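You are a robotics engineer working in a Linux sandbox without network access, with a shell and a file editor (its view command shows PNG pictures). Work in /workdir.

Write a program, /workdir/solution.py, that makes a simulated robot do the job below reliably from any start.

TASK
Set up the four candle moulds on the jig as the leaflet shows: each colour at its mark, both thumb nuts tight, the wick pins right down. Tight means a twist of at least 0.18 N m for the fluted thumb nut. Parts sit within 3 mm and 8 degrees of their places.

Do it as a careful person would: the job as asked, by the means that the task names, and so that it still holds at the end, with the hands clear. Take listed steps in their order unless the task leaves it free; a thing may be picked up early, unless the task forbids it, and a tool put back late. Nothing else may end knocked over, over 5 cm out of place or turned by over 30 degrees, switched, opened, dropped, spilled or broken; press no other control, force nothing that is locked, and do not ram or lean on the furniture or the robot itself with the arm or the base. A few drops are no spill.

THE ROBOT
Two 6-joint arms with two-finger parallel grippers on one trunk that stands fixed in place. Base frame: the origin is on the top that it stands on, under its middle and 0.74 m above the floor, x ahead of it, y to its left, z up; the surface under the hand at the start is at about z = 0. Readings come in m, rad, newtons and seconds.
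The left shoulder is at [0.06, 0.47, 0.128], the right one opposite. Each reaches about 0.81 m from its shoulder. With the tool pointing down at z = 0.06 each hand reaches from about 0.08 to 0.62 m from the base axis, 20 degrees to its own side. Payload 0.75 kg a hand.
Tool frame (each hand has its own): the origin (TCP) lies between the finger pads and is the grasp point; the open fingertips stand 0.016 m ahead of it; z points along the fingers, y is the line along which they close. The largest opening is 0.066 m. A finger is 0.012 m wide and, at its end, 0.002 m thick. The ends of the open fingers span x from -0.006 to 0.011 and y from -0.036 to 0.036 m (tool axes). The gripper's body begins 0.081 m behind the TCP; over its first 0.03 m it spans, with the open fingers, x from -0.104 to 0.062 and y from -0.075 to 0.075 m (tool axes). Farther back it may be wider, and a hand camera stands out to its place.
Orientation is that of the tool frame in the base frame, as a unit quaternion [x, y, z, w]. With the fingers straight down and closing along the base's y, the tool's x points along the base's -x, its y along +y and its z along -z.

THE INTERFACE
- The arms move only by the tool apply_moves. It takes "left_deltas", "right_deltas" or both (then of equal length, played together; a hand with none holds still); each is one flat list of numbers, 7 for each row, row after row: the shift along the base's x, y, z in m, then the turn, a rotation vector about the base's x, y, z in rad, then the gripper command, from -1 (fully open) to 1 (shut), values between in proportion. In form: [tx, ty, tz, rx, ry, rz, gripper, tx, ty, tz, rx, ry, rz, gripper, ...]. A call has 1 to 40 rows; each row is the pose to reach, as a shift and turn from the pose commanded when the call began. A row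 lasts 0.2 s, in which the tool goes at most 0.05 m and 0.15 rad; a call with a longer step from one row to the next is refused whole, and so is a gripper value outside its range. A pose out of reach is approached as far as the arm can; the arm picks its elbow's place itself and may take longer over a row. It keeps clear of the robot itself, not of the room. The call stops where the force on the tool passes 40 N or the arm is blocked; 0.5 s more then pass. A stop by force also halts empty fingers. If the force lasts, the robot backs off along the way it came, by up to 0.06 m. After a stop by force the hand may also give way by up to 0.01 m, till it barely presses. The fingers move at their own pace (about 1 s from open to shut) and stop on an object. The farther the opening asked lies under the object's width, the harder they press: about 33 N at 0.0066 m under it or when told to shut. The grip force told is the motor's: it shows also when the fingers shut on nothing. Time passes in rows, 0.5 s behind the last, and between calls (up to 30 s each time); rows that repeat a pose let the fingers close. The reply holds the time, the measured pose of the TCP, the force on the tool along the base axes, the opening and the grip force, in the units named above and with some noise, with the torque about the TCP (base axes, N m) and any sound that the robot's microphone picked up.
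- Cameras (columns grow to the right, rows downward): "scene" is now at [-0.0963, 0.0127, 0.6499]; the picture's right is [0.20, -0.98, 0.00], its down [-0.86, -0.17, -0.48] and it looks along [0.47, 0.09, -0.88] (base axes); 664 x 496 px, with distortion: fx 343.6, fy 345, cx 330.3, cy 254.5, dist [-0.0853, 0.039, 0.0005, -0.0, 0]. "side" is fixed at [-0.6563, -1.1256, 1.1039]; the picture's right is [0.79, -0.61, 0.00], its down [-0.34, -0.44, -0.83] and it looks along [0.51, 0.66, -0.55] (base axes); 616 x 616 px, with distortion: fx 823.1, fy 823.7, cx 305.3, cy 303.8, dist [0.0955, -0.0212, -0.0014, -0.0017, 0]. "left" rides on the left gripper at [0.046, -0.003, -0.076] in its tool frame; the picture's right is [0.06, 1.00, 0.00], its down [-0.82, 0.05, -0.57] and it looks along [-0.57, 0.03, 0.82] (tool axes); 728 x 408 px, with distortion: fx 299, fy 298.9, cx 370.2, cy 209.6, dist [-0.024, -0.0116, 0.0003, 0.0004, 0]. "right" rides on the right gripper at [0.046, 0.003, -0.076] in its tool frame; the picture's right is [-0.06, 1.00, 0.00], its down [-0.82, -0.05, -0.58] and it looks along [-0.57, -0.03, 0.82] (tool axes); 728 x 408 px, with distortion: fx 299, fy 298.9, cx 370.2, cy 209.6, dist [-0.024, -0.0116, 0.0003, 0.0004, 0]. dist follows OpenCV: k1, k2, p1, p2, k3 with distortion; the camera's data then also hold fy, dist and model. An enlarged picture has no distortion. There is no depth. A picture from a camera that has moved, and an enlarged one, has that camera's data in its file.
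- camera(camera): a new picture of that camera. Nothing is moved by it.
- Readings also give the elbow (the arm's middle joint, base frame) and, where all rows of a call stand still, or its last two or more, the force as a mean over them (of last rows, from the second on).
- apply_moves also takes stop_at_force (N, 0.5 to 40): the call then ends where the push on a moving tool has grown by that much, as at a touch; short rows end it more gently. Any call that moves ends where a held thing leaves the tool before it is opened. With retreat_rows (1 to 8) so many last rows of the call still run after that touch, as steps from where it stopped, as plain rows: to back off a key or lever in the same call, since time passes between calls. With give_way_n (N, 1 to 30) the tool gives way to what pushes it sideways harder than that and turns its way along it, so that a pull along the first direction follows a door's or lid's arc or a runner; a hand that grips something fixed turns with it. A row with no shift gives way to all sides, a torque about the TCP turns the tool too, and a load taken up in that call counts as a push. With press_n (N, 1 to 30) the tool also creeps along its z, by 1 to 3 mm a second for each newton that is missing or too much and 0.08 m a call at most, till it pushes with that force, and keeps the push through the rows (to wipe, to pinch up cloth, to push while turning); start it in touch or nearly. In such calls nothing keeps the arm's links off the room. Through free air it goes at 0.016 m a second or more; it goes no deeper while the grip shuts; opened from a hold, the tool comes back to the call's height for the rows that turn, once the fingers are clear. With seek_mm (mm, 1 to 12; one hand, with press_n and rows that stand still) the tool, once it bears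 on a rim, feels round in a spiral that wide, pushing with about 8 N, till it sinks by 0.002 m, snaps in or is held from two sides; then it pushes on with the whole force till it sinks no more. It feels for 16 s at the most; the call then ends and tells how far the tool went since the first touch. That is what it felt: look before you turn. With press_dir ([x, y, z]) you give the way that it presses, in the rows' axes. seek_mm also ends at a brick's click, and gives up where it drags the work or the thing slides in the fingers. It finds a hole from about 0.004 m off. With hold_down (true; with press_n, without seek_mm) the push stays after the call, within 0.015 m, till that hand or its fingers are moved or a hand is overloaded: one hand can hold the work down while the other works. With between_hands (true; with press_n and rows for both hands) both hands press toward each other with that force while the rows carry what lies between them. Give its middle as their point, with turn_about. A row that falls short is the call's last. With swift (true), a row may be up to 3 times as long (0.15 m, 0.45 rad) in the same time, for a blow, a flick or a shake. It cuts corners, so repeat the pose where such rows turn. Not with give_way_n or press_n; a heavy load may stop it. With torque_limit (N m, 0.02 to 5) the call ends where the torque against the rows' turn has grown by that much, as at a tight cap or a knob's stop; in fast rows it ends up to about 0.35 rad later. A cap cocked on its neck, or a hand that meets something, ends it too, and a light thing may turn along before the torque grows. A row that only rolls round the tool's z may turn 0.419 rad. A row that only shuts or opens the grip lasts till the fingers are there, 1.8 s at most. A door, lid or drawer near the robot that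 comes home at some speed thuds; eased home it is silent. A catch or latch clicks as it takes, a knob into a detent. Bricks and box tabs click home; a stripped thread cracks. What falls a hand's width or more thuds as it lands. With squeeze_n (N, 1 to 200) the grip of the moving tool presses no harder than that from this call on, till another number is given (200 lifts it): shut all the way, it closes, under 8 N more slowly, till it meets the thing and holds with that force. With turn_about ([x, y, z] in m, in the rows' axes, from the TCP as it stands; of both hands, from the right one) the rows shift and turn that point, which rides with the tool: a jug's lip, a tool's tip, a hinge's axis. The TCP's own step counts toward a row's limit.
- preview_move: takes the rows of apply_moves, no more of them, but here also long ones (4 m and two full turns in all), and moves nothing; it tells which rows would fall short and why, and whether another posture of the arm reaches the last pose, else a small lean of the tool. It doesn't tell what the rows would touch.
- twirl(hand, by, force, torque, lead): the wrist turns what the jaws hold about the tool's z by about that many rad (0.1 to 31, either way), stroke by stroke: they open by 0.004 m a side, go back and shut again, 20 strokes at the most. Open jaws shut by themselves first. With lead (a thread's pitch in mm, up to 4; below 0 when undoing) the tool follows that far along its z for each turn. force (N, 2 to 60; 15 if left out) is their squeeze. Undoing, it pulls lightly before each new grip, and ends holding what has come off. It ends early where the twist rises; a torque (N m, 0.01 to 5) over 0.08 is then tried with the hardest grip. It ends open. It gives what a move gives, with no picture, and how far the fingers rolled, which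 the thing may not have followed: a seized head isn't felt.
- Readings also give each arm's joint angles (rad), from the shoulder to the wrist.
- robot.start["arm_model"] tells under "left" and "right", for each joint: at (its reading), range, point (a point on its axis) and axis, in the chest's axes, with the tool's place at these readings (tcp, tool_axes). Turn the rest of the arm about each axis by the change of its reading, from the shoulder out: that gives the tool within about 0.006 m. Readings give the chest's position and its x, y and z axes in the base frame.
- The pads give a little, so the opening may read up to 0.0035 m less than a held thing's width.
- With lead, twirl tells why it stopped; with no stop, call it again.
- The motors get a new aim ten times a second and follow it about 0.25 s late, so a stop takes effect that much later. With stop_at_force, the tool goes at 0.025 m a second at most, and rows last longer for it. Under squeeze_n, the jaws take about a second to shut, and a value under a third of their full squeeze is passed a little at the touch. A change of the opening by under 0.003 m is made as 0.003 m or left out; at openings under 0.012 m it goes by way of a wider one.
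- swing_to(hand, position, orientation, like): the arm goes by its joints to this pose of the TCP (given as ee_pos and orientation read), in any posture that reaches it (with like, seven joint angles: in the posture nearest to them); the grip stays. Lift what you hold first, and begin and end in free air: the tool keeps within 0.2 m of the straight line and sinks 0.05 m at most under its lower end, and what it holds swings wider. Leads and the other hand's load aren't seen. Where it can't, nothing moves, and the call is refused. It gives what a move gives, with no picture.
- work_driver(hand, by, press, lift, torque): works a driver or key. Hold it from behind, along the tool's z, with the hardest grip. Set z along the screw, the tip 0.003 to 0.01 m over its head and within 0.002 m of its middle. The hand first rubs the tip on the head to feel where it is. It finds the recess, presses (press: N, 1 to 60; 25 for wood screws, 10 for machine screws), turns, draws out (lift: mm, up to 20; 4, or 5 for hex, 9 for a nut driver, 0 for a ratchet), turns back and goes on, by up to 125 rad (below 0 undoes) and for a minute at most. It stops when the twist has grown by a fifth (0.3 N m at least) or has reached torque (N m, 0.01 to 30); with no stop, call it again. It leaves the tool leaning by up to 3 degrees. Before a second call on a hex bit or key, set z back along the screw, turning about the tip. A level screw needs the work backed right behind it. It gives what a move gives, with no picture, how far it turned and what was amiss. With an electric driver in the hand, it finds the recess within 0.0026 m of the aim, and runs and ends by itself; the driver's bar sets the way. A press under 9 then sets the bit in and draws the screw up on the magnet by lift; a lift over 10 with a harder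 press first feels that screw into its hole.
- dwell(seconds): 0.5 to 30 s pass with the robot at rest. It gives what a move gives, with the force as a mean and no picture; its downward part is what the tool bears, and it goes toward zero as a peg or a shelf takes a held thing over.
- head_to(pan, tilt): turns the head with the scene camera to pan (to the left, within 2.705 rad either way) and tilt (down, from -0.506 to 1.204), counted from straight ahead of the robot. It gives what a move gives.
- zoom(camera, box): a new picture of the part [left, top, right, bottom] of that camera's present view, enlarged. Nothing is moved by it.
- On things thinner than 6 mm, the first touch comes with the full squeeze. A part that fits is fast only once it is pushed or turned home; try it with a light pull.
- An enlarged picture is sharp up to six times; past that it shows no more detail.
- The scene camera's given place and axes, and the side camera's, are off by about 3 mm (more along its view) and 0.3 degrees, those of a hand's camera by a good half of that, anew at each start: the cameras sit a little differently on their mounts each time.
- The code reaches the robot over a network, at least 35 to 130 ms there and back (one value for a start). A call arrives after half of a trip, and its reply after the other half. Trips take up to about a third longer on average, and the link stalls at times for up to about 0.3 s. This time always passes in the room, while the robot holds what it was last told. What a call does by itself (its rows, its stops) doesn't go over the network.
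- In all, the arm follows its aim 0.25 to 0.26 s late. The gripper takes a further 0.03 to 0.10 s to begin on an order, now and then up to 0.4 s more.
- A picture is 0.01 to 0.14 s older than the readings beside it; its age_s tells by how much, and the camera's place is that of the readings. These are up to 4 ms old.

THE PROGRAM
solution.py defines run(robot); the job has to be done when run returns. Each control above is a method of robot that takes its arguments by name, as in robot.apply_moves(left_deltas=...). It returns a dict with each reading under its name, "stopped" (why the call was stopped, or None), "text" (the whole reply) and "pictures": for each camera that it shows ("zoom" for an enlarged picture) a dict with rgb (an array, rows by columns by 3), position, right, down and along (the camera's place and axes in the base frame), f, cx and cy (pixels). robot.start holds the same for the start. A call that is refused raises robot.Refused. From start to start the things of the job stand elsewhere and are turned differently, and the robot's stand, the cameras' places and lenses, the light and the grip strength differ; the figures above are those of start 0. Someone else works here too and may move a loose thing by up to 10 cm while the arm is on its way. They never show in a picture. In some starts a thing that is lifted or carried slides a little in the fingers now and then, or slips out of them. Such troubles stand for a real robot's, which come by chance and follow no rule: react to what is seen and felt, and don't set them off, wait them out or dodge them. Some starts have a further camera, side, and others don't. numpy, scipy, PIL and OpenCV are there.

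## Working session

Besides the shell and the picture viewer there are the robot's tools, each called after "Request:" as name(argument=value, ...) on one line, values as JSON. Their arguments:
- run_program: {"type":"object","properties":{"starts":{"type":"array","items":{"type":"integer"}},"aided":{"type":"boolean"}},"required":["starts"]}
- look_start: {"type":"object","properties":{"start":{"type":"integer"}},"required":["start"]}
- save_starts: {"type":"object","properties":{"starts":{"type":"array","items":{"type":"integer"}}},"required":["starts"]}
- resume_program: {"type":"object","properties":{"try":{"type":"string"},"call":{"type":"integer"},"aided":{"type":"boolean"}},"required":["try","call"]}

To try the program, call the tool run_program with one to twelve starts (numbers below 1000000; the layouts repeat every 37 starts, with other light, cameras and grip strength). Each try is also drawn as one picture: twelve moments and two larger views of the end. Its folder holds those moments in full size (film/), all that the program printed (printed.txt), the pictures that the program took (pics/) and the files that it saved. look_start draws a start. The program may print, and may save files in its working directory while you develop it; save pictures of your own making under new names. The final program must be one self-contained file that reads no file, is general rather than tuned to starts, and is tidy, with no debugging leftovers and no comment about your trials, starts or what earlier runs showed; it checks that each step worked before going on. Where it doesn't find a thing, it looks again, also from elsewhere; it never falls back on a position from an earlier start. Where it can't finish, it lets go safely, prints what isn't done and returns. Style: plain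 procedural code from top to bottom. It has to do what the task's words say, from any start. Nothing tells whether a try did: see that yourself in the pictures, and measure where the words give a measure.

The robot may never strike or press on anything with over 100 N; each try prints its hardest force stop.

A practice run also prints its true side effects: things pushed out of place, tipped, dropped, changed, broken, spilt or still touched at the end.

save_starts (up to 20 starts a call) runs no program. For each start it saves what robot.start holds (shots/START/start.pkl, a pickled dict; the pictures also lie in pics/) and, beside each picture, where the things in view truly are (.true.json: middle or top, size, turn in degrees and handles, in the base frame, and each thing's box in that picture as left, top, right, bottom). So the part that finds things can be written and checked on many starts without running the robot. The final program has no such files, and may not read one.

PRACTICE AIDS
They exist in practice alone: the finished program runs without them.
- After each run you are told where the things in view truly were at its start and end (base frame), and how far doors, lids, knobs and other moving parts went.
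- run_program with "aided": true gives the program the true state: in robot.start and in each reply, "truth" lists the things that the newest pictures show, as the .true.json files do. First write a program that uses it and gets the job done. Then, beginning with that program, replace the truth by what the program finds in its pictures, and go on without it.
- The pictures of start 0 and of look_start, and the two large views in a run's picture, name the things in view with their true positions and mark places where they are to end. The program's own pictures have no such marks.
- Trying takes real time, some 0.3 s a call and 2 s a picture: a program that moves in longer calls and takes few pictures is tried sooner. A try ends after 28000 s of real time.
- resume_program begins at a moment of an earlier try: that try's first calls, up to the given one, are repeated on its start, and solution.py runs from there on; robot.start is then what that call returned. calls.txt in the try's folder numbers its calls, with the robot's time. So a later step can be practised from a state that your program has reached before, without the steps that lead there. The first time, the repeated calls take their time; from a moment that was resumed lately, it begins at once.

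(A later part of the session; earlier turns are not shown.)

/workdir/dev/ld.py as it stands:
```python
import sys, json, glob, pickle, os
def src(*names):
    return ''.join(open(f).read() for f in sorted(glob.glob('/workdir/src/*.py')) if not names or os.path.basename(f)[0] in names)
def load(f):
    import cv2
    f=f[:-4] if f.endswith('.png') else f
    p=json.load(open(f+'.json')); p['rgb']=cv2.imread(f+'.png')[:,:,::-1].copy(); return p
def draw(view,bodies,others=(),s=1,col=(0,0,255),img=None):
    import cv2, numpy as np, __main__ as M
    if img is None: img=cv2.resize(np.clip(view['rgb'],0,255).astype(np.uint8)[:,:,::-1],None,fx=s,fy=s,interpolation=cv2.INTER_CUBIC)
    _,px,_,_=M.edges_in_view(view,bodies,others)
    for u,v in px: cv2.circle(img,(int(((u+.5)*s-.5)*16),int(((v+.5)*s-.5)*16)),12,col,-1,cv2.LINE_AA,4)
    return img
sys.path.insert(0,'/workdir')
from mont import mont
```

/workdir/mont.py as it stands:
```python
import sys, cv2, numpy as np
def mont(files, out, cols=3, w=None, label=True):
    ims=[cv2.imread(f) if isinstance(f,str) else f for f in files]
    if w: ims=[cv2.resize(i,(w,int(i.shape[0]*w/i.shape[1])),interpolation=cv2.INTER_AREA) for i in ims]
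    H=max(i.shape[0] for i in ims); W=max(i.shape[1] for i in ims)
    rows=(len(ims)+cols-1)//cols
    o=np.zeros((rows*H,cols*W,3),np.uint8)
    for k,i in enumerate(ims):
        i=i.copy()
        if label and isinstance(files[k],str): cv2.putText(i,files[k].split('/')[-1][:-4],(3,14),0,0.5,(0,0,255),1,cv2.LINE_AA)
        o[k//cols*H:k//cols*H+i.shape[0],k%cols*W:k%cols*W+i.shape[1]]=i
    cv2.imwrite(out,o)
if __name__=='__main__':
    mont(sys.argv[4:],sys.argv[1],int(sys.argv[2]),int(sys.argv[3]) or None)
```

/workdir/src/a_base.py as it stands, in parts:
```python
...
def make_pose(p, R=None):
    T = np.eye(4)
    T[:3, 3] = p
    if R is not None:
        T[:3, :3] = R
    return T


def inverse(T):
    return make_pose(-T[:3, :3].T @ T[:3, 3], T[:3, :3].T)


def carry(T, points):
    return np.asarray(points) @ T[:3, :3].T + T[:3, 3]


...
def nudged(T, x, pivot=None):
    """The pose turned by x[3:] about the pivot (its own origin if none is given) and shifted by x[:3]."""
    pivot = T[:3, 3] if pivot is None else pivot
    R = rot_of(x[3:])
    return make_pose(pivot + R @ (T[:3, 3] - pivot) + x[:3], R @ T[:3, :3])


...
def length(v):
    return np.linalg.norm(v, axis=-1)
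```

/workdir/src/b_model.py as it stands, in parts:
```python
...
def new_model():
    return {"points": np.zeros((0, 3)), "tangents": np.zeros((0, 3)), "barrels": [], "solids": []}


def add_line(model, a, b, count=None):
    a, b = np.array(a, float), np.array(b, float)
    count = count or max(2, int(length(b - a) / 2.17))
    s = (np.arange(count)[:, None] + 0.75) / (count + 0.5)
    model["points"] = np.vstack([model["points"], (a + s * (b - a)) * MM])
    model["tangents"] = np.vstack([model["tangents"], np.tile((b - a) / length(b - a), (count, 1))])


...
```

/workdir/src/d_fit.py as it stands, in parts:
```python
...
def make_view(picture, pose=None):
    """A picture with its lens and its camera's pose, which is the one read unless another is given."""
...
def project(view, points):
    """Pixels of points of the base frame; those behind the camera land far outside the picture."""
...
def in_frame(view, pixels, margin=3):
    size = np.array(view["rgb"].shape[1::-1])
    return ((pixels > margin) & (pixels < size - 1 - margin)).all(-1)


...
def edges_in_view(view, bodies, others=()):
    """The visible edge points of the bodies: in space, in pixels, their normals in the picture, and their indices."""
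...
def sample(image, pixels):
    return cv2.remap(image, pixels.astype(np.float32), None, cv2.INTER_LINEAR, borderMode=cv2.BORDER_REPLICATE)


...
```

```bash
cd /workdir/dev; cat > g2.py <<'E'
from ld import *
exec(src('a','b','c','d'))
O=pickle.load(open('g1.pkl','rb'))[:18]
xs=np.arange(-125,80,1.5); ys=np.arange(-90,90.1,1.5); zs=np.arange(-170,24,1.5)
vol=np.zeros((len(xs),len(ys),len(zs)),np.uint8)
masks=[]
for n,s,v in O:
    m=(v['rgb'].max(2)<105)&(v['rgb'].max(2)-v['rgb'].min(2)<25); masks.append(cv2.dilate(m.astype(np.uint8),np.ones((3,3))))
for i,x in enumerate(xs):
    G=np.stack(np.meshgrid([x],ys,zs,indexing='ij'),-1)[0].reshape(-1,3)*MM; miss=np.zeros(len(G),np.uint8)
    for (n,s,v),m in zip(O,masks):
        px=project(v,G); ok=in_frame(v,px,1); p=np.rint(px[ok]).astype(int); miss[ok]+=1-m[p[:,1],p[:,0]]
    vol[i]=(miss<=1).reshape(len(ys),len(zs))
np.savez_compressed('vol.npz',vol=vol,xs=xs,ys=ys,zs=zs)
for k in range(len(zs)-1,-1,-3):
    sl=vol[:,:,k]>0
    if not sl.any(): continue
    ix,iy=np.nonzero(sl); X,Y=xs[ix],ys[iy]
    s='z %6.1f'%zs[k]
    for lo,hi in((-90,-60),(-60,-25),(-25,-8),(-8,8),(8,25),(25,60),(60,90)):
        m=(Y>=lo)&(Y<=hi)
        s+=' | x%4.0f%4.0f y%4.0f%4.0f'%(X[m].min(),X[m].max(),Y[m].min(),Y[m].max()) if m.any() else ' | '+' '*19
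    if zs[k]>-135: print(s)
E
python3 g2.py
```

```text
z   10.0 |                     |                     |                     |                     |                     | x  -4   7 y  33  38 |                    
z    5.5 |                     |                     |                     |                     |                     | x  -5   8 y  34  40 |                    
z    1.0 |                     | x   2   8 y -38 -34 |                     |                     |                     | x  -8  10 y  34  42 |                    
z   -3.5 |                     | x  -6  10 y -40 -34 |                     |                     |                     | x -10  12 y  34  45 |                    
z   -8.0 |                     | x  -8  13 y -45 -36 |                     |                     |                     | x -11  13 y  34  46 |                    
z  -12.5 |                     | x -11  14 y -46 -34 |                     |                     |                     | x -12  14 y  36  46 |                    
z  -17.0 |                     | x -16  16 y -50 -36 |                     |                     |                     | x -14  16 y  36  48 |                    
z  -21.5 |                     | x -17  16 y -51 -36 |                     |                     |                     | x -17  16 y  36  54 |                    
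z  -26.0 |                     | x -18  18 y -52 -36 |                     |                     |                     | x -18  18 y  36  52 |                    
z  -30.5 |                     | x -20  19 y -54 -36 |                     |                     |                     | x -20  19 y  36  54 |                    
z  -35.0 |                     | x -22  20 y -56 -36 |                     |                     |                     | x -22  20 y  36  57 |                    
z  -39.5 |                     | x -23  22 y -57 -38 |                     |                     |                     | x -23  22 y  36  57 |                    
z  -44.0 |                     | x -24  24 y -58 -36 |                     |                     |                     | x -28  25 y  34  58 |                    
z  -48.5 | x   6  14 y -60 -60 | x -26  25 y -60 -36 |                     |                     |                     | x -32  26 y  36  60 | x  -8  -4 y  60  60
z  -53.0 | x -24  16 y -62 -60 | x -28  26 y -60 -38 |                     |                     |                     | x -35  28 y  38  60 | x -18   8 y  60  60
z  -57.5 | x -26  13 y -62 -60 | x -28  26 y -60 -38 |                     |                     |                     | x -36  31 y  36  60 | x -16  12 y  60  62
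z  -62.0 | x -23  16 y -63 -60 | x -28  26 y -60 -38 |                     |                     |                     | x -41  31 y  34  60 | x -16  12 y  60  63
z  -66.5 | x -22  16 y -70 -60 | x -26  25 y -60 -34 | x   1   2 y -12  -9 | x -32   4 y  -8   8 | x -32   2 y   9  24 | x -41  30 y  26  60 | x -17   8 y  60  69
z  -71.0 | x -22  16 y -70 -60 | x -26  25 y -60 -26 | x -12   4 y -24  -9 | x -18  42 y  -8   8 | x -11   7 y   9  24 | x -40  30 y  26  60 | x -18  13 y  60  72
z  -75.5 | x -20  14 y -74 -60 | x -26  22 y -60 -26 | x -17  10 y -24  -9 | x -34  50 y  -8   8 | x -17  10 y   9  24 | x -42  28 y  26  60 | x -18  14 y  60  74
z  -80.0 | x -24  19 y -75 -60 | x -26  19 y -60 -26 | x -22  54 y -24  -9 | x -38  55 y  -8   8 | x -36  14 y   9  24 | x -42  28 y  26  60 | x -22  18 y  60  74
z  -84.5 | x -26  20 y -75 -60 | x -26  19 y -60 -26 | x -26  56 y -24  -9 | x -38  58 y  -8   8 | x -38  18 y   9  24 | x -44  24 y  26  60 | x -24  20 y  60  75
z  -89.0 | x -26  20 y -76 -60 | x -28  20 y -60 -26 | x -40  56 y -24  -9 | x -40  58 y  -8   8 | x -40  22 y   9  24 | x -36  26 y  26  60 | x -26  22 y  60  75
z  -93.5 | x -26  19 y -75 -60 | x -30  26 y -60 -26 | x -38  50 y -24  -9 | x -96  52 y  -8   8 | x -98  25 y   9  24 | x -38  25 y  26  60 | x -29  20 y  60  75
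z  -98.0 | x -26  19 y -75 -60 | x -35  26 y -60 -26 | x-102  30 y -24  -9 | x-102  43 y  -8   8 | x-102  30 y   9  24 | x -38  26 y  26  60 | x -29  19 y  60  75
z -102.5 | x -24  14 y -74 -60 | x -32  24 y -60 -26 | x-106  30 y -24  -9 | x-107  28 y  -8   8 | x-104  26 y   9  24 | x -34  25 y  26  60 | x -24  14 y  60  70
z -107.0 | x -20   7 y -70 -60 | x -29  18 y -60 -26 | x-108  26 y -24  -9 | x-110  24 y  -8   8 | x-107  28 y   9  24 | x -29  25 y  26  60 | x -17   6 y  60  66
z -111.5 | x -14  -2 y -66 -60 | x-100  14 y -60 -26 | x-110  19 y -24  -9 | x-112  22 y  -8   8 | x-110  26 y   9  24 | x -24  20 y  26  60 | x -10  -5 y  60  60
z -116.0 |                     | x-102   8 y -52 -26 | x-113  16 y -24  -9 | x-113  25 y  -8   8 | x-113  25 y   9  24 | x -20  20 y  26  36 |                    
z -120.5 |                     | x-104  -6 y -33 -26 | x-113  18 y -24  -9 | x-113  25 y  -8   8 | x-113  25 y   9  24 | x -16  20 y  26  34 |                    
z -125.0 |                     | x-102 -12 y -32 -26 | x-108  16 y -24  -9 | x-108  24 y  -8   8 | x-108  22 y   9  24 | x   8  18 y  26  34 |                    
z -129.5 |                     | x -95 -22 y -32 -26 | x-104  18 y -24  -9 | x-104  22 y  -8   8 | x-102  20 y   9  24 | x  14  14 y  26  30 |                    
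z -134.0 |                     | x -92 -28 y -30 -26 | x -98  16 y -24  -9 | x -98  19 y  -8   8 | x -94  19 y   9  24 |                     |                    
```

```bash
cd /workdir/dev; python3 - <<'E'
import pickle,numpy as np
s=pickle.load(open('../shots/3/start.pkl','rb'))
for k,v in s.items():
    if k=='pictures':
        for c,p in v.items(): print(c,{a:(b if a!='rgb' else b.shape) for a,b in p.items()})
    elif k not in('text','truth','arm_model'): print(k,v)
L=pickle.load(open('../runs/005_start0/log.pkl','rb'))
print({k:v for k,v in L[5].items() if k not in('truth','cmd')})
E
cat > g3.py <<'E'
from ld import *
exec(src('a','b','c','d'))
from scipy.optimize import least_squares
np.set_printoptions(precision=2,suppress=True,linewidth=200)
V=[]
for s in range(20):
    S=pickle.load(open(f'../shots/{s}/start.pkl','rb'))
    for h in('left','right'):
        v=make_view(S['pictures'][h]); T=make_pose(S[h+'_ee_pos'],Rotation.from_quat(S[h+'_orientation']).as_matrix()); v['pose']=inverse(T)@v['read']; v['w']=S[h+'_width']; v['n']=(s,h); V.append(v)
        if s<5: print(s,h,v['pose'][:3,3]*1000,v['pose'][:3,2],v['pose'][:3,0],v['f'],v['rgb'].shape,v['w'])
ims=[]
def finger(w):
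    m=new_model()
    for s in(-1,1):
        add_line(m,(5.5,s*(w+1),16),(16,s*(w+14),-20)); add_line(m,(5.5,s*w,16),(-5.5,s*w,16),8); add_line(m,(-5.5,s*w,16),(-16,s*(w+2),-20))
    return m
for v in V[:12]:
    ims.append(draw(v,[(finger(33),np.eye(4))]))
mont(ims,'../pics/a.png',3,640)
E
python3 g3.py
```

```text
stopped None
t 0.0
left_ee_pos [0.3304, 0.1295, 0.2704]
left_orientation [0.001, 1.0, 0.004, -0.003]
left_contact_force [0.1, -0.4, 0.1]
left_torque [0.0, 0.0, 0.03]
left_width 0.0659
left_grip_force 0.2
left_joint angles [0.901, 0.302, 0.0, 1.021, 0.0, 1.829, 0.899]
left_elbow [0.1509, 0.355, 0.3971]
right_ee_pos [0.2724, -0.0983, 0.2939]
right_orientation [0.0, 1.0, -0.005, -0.003]
right_contact_force [0.4, 0.7, 1.7]
right_torque [-0.02, -0.02, 0.0]
right_width 0.0659
right_grip_force 0.1
right_joint angles [1.051, 0.304, 0.0, 0.937, 0.002, 1.913, 1.051]
right_elbow [0.1331, -0.343, 0.396]
chest position [0.0001, -0.0002, 0.128]
chest axes [[1.0, -0.0004, 0.0], [0.0004, 1.0, 0.0], [0.0, 0.0, 1.0]]
head pan, tilt [-0.059, 0.977]
scene {'position': array([-0.0891, -0.0042,  0.6564]), 'right': array([-0.0592, -0.9982,  0.    ]), 'down': array([-0.8273,  0.049 , -0.5596]), 'along': array([ 0.5586, -0.0331, -0.8288]), 'f': 278.8, 'cx': 330.3, 'cy': 254.5, 'fy': 279.9, 'dist': array([-0.0853,  0.039 ,  0.0005, -0.    ,  0.    ]), 'model': 'radial', 'age_s': 0.032, 'rgb': (496, 664, 3)}
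right {'position': array([ 0.2259, -0.0941,  0.3708]), 'right': array([ 0.0595,  0.9982, -0.01  ]), 'down': array([ 0.8199, -0.0432,  0.5709]), 'along': array([ 0.5694, -0.0422, -0.8209]), 'f': 299.0, 'cx': 370.2, 'cy': 209.6, 'fy': 298.9, 'dist': array([-0.024 , -0.0116,  0.0003,  0.0004,  0.    ]), 'model': 'radial', 'age_s': 0.044, 'rgb': (408, 728, 3)}
left {'position': array([0.2849, 0.1262, 0.347 ]), 'right': array([-0.0587,  0.9983,  0.0095]), 'down': array([0.8204, 0.0428, 0.5703]), 'along': array([ 0.5689,  0.0411, -0.8215]), 'f': 299.0, 'cx': 370.2, 'cy': 209.6, 'fy': 298.9, 'dist': array([-0.024 , -0.0116,  0.0003,  0.0004,  0.    ]), 'model': 'radial', 'age_s': 0.018, 'rgb': (408, 728, 3)}
side {'position': array([ 0.2902, -0.9642,  0.7521]), 'right': array([0.9894, 0.1454, 0.    ]), 'down': array([ 0.0927, -0.6308, -0.7704]), 'along': array([-0.112 ,  0.7622, -0.6376]), 'f': 639.4, 'cx': 305.3, 'cy': 303.8, 'fy': 639.9, 'dist': array([ 0.0955, -0.0212, -0.0014, -0.0017,  0.    ]), 'model': 'radial', 'age_s': 0.065, 'rgb': (616, 616, 3)}
{'stopped': None, 'text': 'taken', 'taken': '', 'tag': 'camera', 'n': 5, 'cams': {'right': {'position': array([ 0.2248, -0.471 ,  0.3836]), 'right': array([0.0601, 0.998 , 0.0207]), 'down': array([ 0.8241, -0.0613,  0.5631]), 'along': array([ 0.5632, -0.0168, -0.8261]), 'f': 299.0, 'cx': 370.2, 'cy': 209.6, 'fy': 298.9, 'dist': array([-0.024 , -0.0116,  0.0003,  0.0004,  0.    ]), 'model': 'radial', 'age_s': 0.095}}}
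0 left [ 46.81  -1.83 -76.24] [-0.57  0.04  0.82] [ 0.06  1.   -0.  ] [299.  298.9] (408, 728, 3) 0.066
0 right [ 47.86   1.83 -77.14] [-0.58 -0.03  0.82] [-0.06  1.   -0.  ] [299.  298.9] (408, 728, 3) 0.066
1 left [ 47.05  -2.04 -76.13] [-0.57  0.03  0.82] [ 0.06  1.   -0.  ] [299.  298.9] (408, 728, 3) 0.066
1 right [ 46.81   1.78 -76.84] [-0.57 -0.04  0.82] [-0.06  1.    0.  ] [299.  298.9] (408, 728, 3) 0.066
2 left [ 47.92  -2.85 -76.23] [-0.58  0.03  0.82] [0.06 1.   0.  ] [299.  298.9] (408, 728, 3) 0.0659
2 right [ 45.67   1.46 -77.23] [-0.57 -0.03  0.82] [-0.06  1.    0.  ] [299.  298.9] (408, 728, 3) 0.0659
3 left [ 45.95  -2.78 -76.35] [-0.57  0.04  0.82] [ 0.06  1.   -0.  ] [299.  298.9] (408, 728, 3) 0.0659
3 right [ 46.96   3.43 -76.66] [-0.57 -0.03  0.82] [-0.06  1.   -0.  ] [299.  298.9] (408, 728, 3) 0.0659
4 left [ 47.25  -2.38 -76.54] [-0.57  0.04  0.82] [ 0.06  1.   -0.  ] [299.  298.9] (408, 728, 3) 0.066
4 right [ 46.76   1.32 -76.85] [-0.58 -0.03  0.82] [-0.06  1.   -0.  ] [299.  298.9] (408, 728, 3) 0.066
```

View /workdir/pics/a.png

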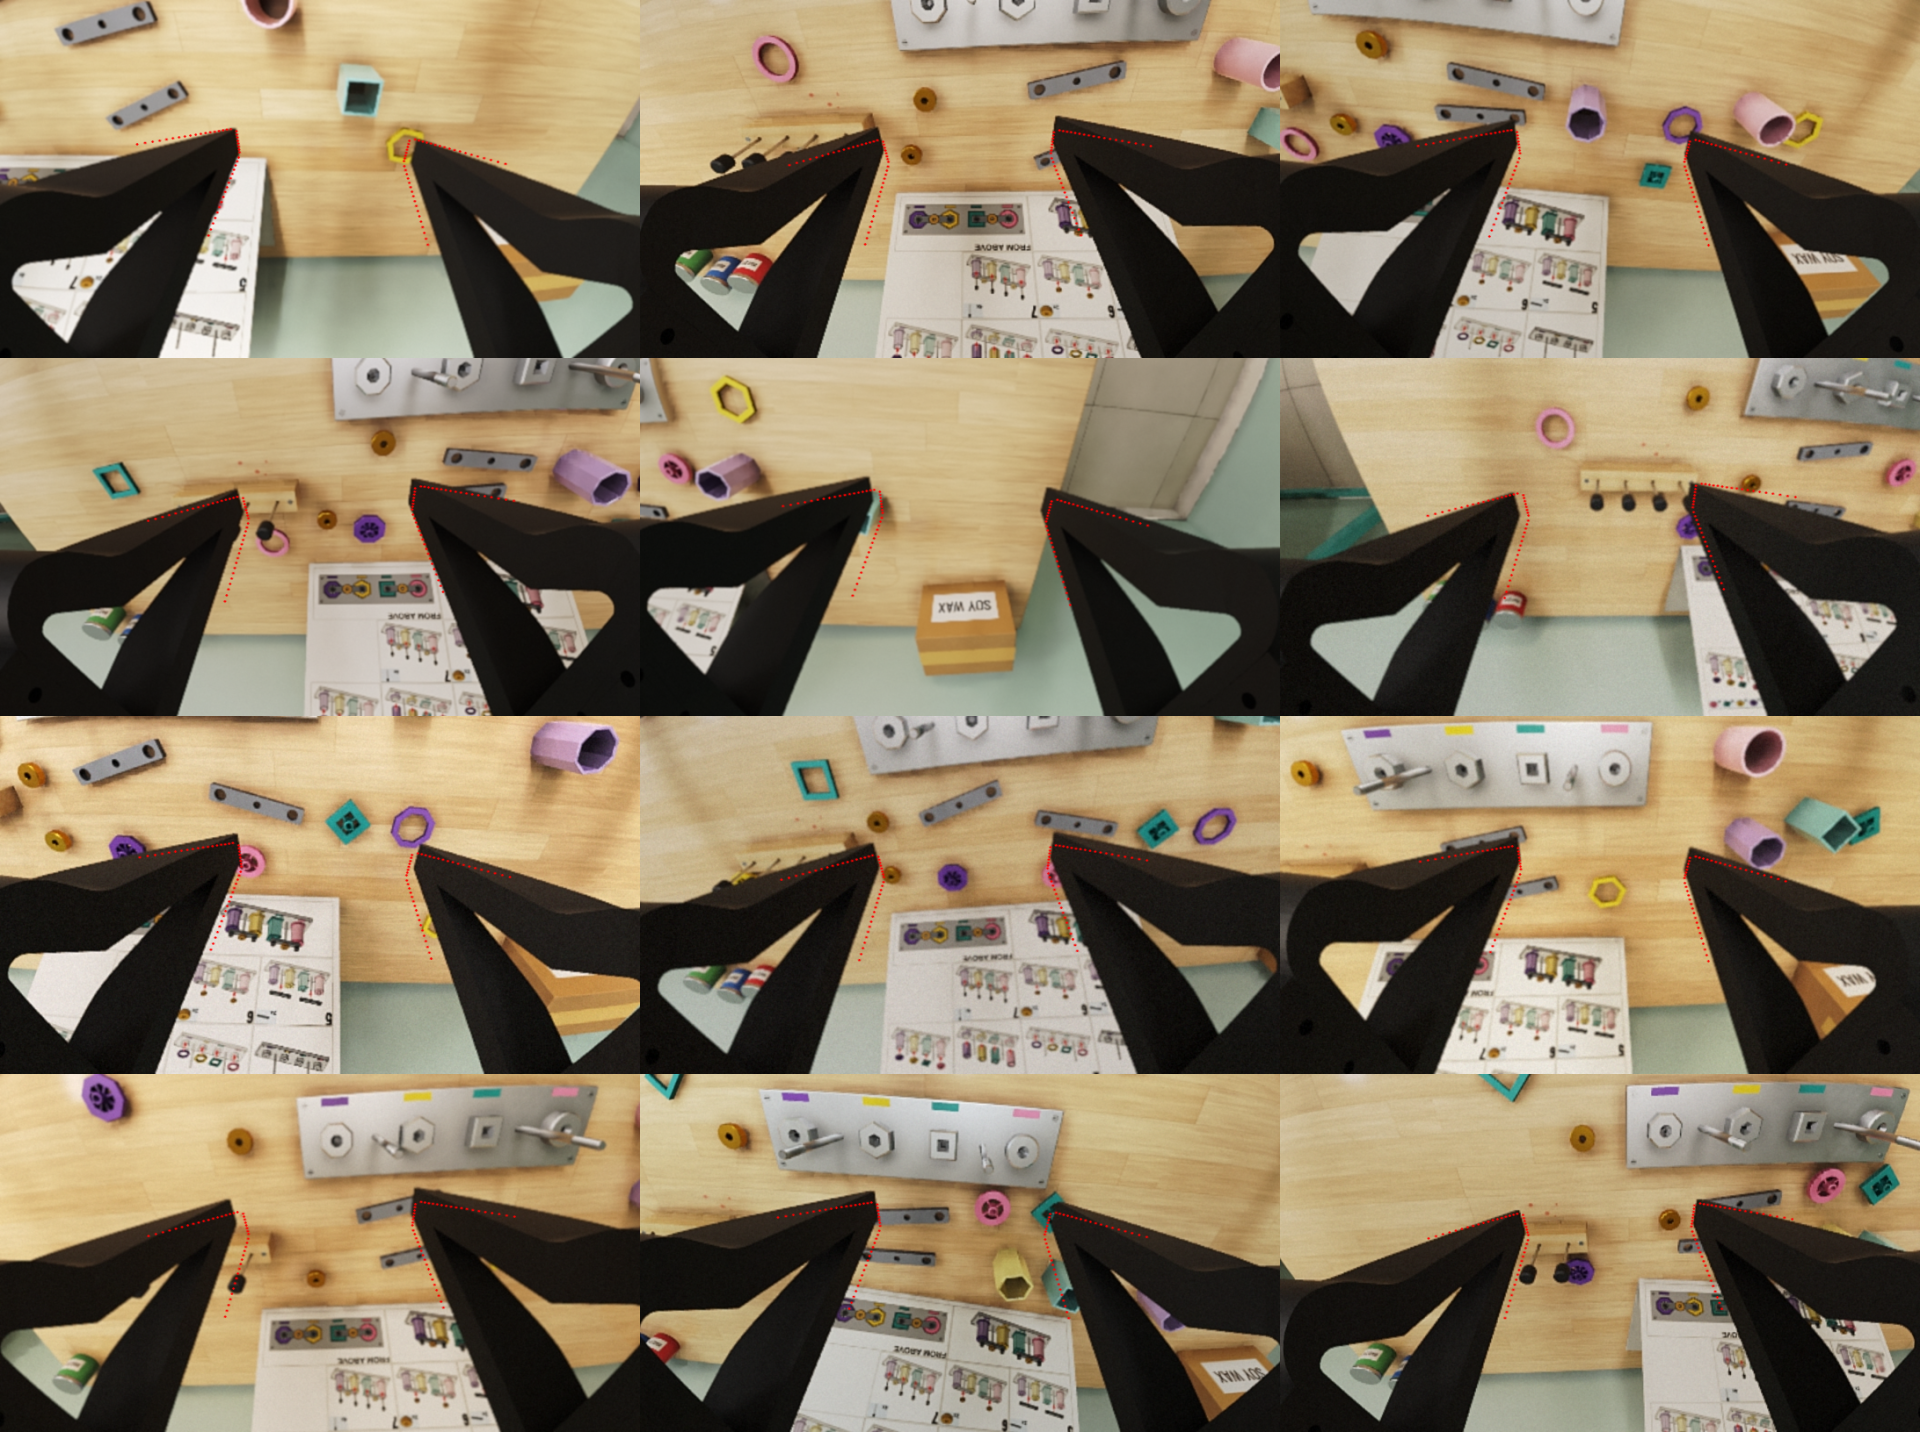

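```bash
cd /workdir/dev; cat > g4.py <<'E'
from ld import *
exec(src('a','b','c','d'))
from scipy.optimize import least_squares
np.set_printoptions(precision=2,suppress=True,linewidth=200)
V=[]
for s in range(20):
    S=pickle.load(open(f'../shots/{s}/start.pkl','rb'))
    for h in('left','right'):
        v=make_view(S['pictures'][h]); T=make_pose(S[h+'_ee_pos'],Rotation.from_quat(S[h+'_orientation']).as_matrix()); v['pose']=inverse(T)@v['read']; v['w']=S[h+'_width']*500; v['k']=len(V); V.append(v)
L=pickle.load(open('../runs/005_start0/log.pkl','rb'))
for f,i in(('006',4),('008',6),('010',8)):
    v=make_view(load(f'../runs/005_start0/pics/{f}_right')); v['pose']=V[1]['pose']; v['w']=L[i]['right_width']*500; v['k']=1; V.append(v); print(v['w'])
def finger(w,p):
    m=new_model()
    for s in(-1,1):
        add_line(m,(p[0],s*(w+p[1]),p[2]),(p[3],s*(w+p[4]),-20),20); add_line(m,(p[0],s*(w+p[5]),p[2]),(p[6],s*(w+p[5]),p[2]),8); add_line(m,(p[6],s*(w+p[5]),p[2]),(p[7],s*(w+p[8]),-35),20)
    return m
p=np.array([5.5,1,16,16,15,0.5,-5.5,-20,4.]); p0=p.copy(); X=np.zeros((40,6))
def pose(x): return nudged(np.eye(4),x*np.r_[[.0018]*3,[.003]*3],np.array([.046,0,-.076]))
for it,reach in enumerate((16,12,8,5,3,2,2)):
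    obs=[]
    for v in V:
        g=v['rgb'].max(2); 
        _,px,nr,ix=edges_in_view(v,[(finger(v['w'],p),pose(X[v['k']]))])
        w=dict(v); w['cache']={}; w['rgb']=np.minimum(g,110)[...,None].repeat(3,2) if it<4 else v['rgb']
        offs=np.arange(-reach-2,reach+2.5); prof=sample(cv2.GaussianBlur(w['rgb'],(0,0),.8),px[:,None]+offs[None,:,None]*nr[:,None]); st=length(prof[:,2:]-prof[:,:-2])
        j=st[:,1:-1].argmax(1)+1; r=np.arange(len(j)); a,b,c=st[r,j-1],st[r,j],st[r,j+1]; pl=offs[1:-1][j]+np.clip(.5*(a-c)/np.minimum(a-2*b+c,-1e-6),-1,1)
        obs.append((ix,px+pl[:,None]*nr,nr,b>30))
    def res1(v,o,p,x): return ((project(v,carry(pose(x),finger(v['w'],p)['points'][o[0]]))-o[1])*o[2]).sum(1)*o[3]
    def res(z): 
        p=z[:9]; X=z[9:].reshape(40,6)
        return np.r_[np.concatenate([res1(v,o,p,X[v['k']])/1.5 for v,o in zip(V,obs)]),(p-p0)/np.array([3,3,.3,5,5,3,3,5,5]),X.ravel()]
    from scipy.sparse import lil_matrix
    n=sum(len(o[0]) for o in obs); Sp=lil_matrix((n+249,249)); r=0
    for v,o in zip(V,obs): Sp[r:r+len(o[0]),:9]=1; Sp[r:r+len(o[0]),9+6*v['k']:15+6*v['k']]=1; r+=len(o[0])
    for i in range(249): Sp[n+i,i]=1
    z=least_squares(res,np.r_[p,X.ravel()],jac_sparsity=Sp,loss='soft_l1',max_nfev=12).x; p=z[:9]; X=z[9:].reshape(40,6)
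    print(reach,p,X.mean(0),X.std(0),np.median(np.abs(res(z)[:n]))*1.5)
print(X[:8]*np.r_[[1.8]*3,[.17]*3])
mont([draw(v,[(finger(v['w'],p),pose(X[v['k']]))],s=2)[160:660,300:1200] for v in V[:3]+V[-3:]],'../pics/a.png',2,800)
E
python3 g4.py
```

```text
33.0
21.5
10.0
16 [  7.82   2.38  15.87  15.61  16.12   0.71  -2.26 -19.25   4.97] [ 0.19 -0.12  0.07  0.05  0.    0.01] [0.92 0.71 0.97 0.32 0.19 0.54] 0.2769793081069307
12 [  7.75   3.21  15.93  15.56  16.91   0.39  -1.53 -19.03   4.91] [ 0.1  -0.09 -0.04  0.16 -0.    0.05] [0.9  0.73 1.   0.53 0.29 0.82] 0.20116087135659289
8 [  7.81   2.97  15.93  15.61  16.67   0.4   -1.54 -18.97   4.89] [ 0.1  -0.1  -0.03  0.15 -0.    0.02] [0.9  0.72 1.   0.49 0.29 0.8 ] 0.17204754465283503
5 [  7.78   3.12  15.92  15.61  16.64   0.4   -1.53 -18.97   4.89] [ 0.1  -0.1  -0.03  0.14 -0.    0.01] [0.9  0.72 1.   0.44 0.28 0.76] 0.16891968236255625
3 [  8.21   2.69  15.86  15.59  17.38   0.13  -1.54 -19.05   4.77] [ 0.1  -0.1  -0.06  0.14  0.    0.02] [0.91 0.7  1.   0.37 0.23 0.6 ] 0.12597668885352487
2 [  8.23   2.61  15.86  15.61  17.28   0.13  -1.54 -19.05   4.77] [ 0.1  -0.1  -0.06  0.13  0.    0.01] [0.91 0.7  1.   0.35 0.23 0.6 ] 0.11164927752405435
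2 [  8.23   2.64  15.86  15.62  17.25   0.13  -1.54 -19.05   4.77] [ 0.1  -0.1  -0.07  0.12  0.    0.01] [0.91 0.7  1.   0.35 0.23 0.59] 0.11156864263596505
[[-1.31  1.29 -3.14  0.   -0.08  0.06]
 [ 2.45 -0.57  0.33 -0.01 -0.09 -0.16]
 [ 0.27 -0.49  0.95 -0.04  0.    0.24]
 [-0.58 -1.72  1.37 -0.02 -0.   -0.07]
 [ 1.55 -3.05  0.69  0.06 -0.01  0.03]
 [-2.17 -2.73 -0.98  0.12 -0.06 -0.03]
 [ 1.49  1.05 -1.8  -0.   -0.05 -0.02]
 [ 2.22 -0.09 -0.83 -0.05  0.02  0.06]]
```

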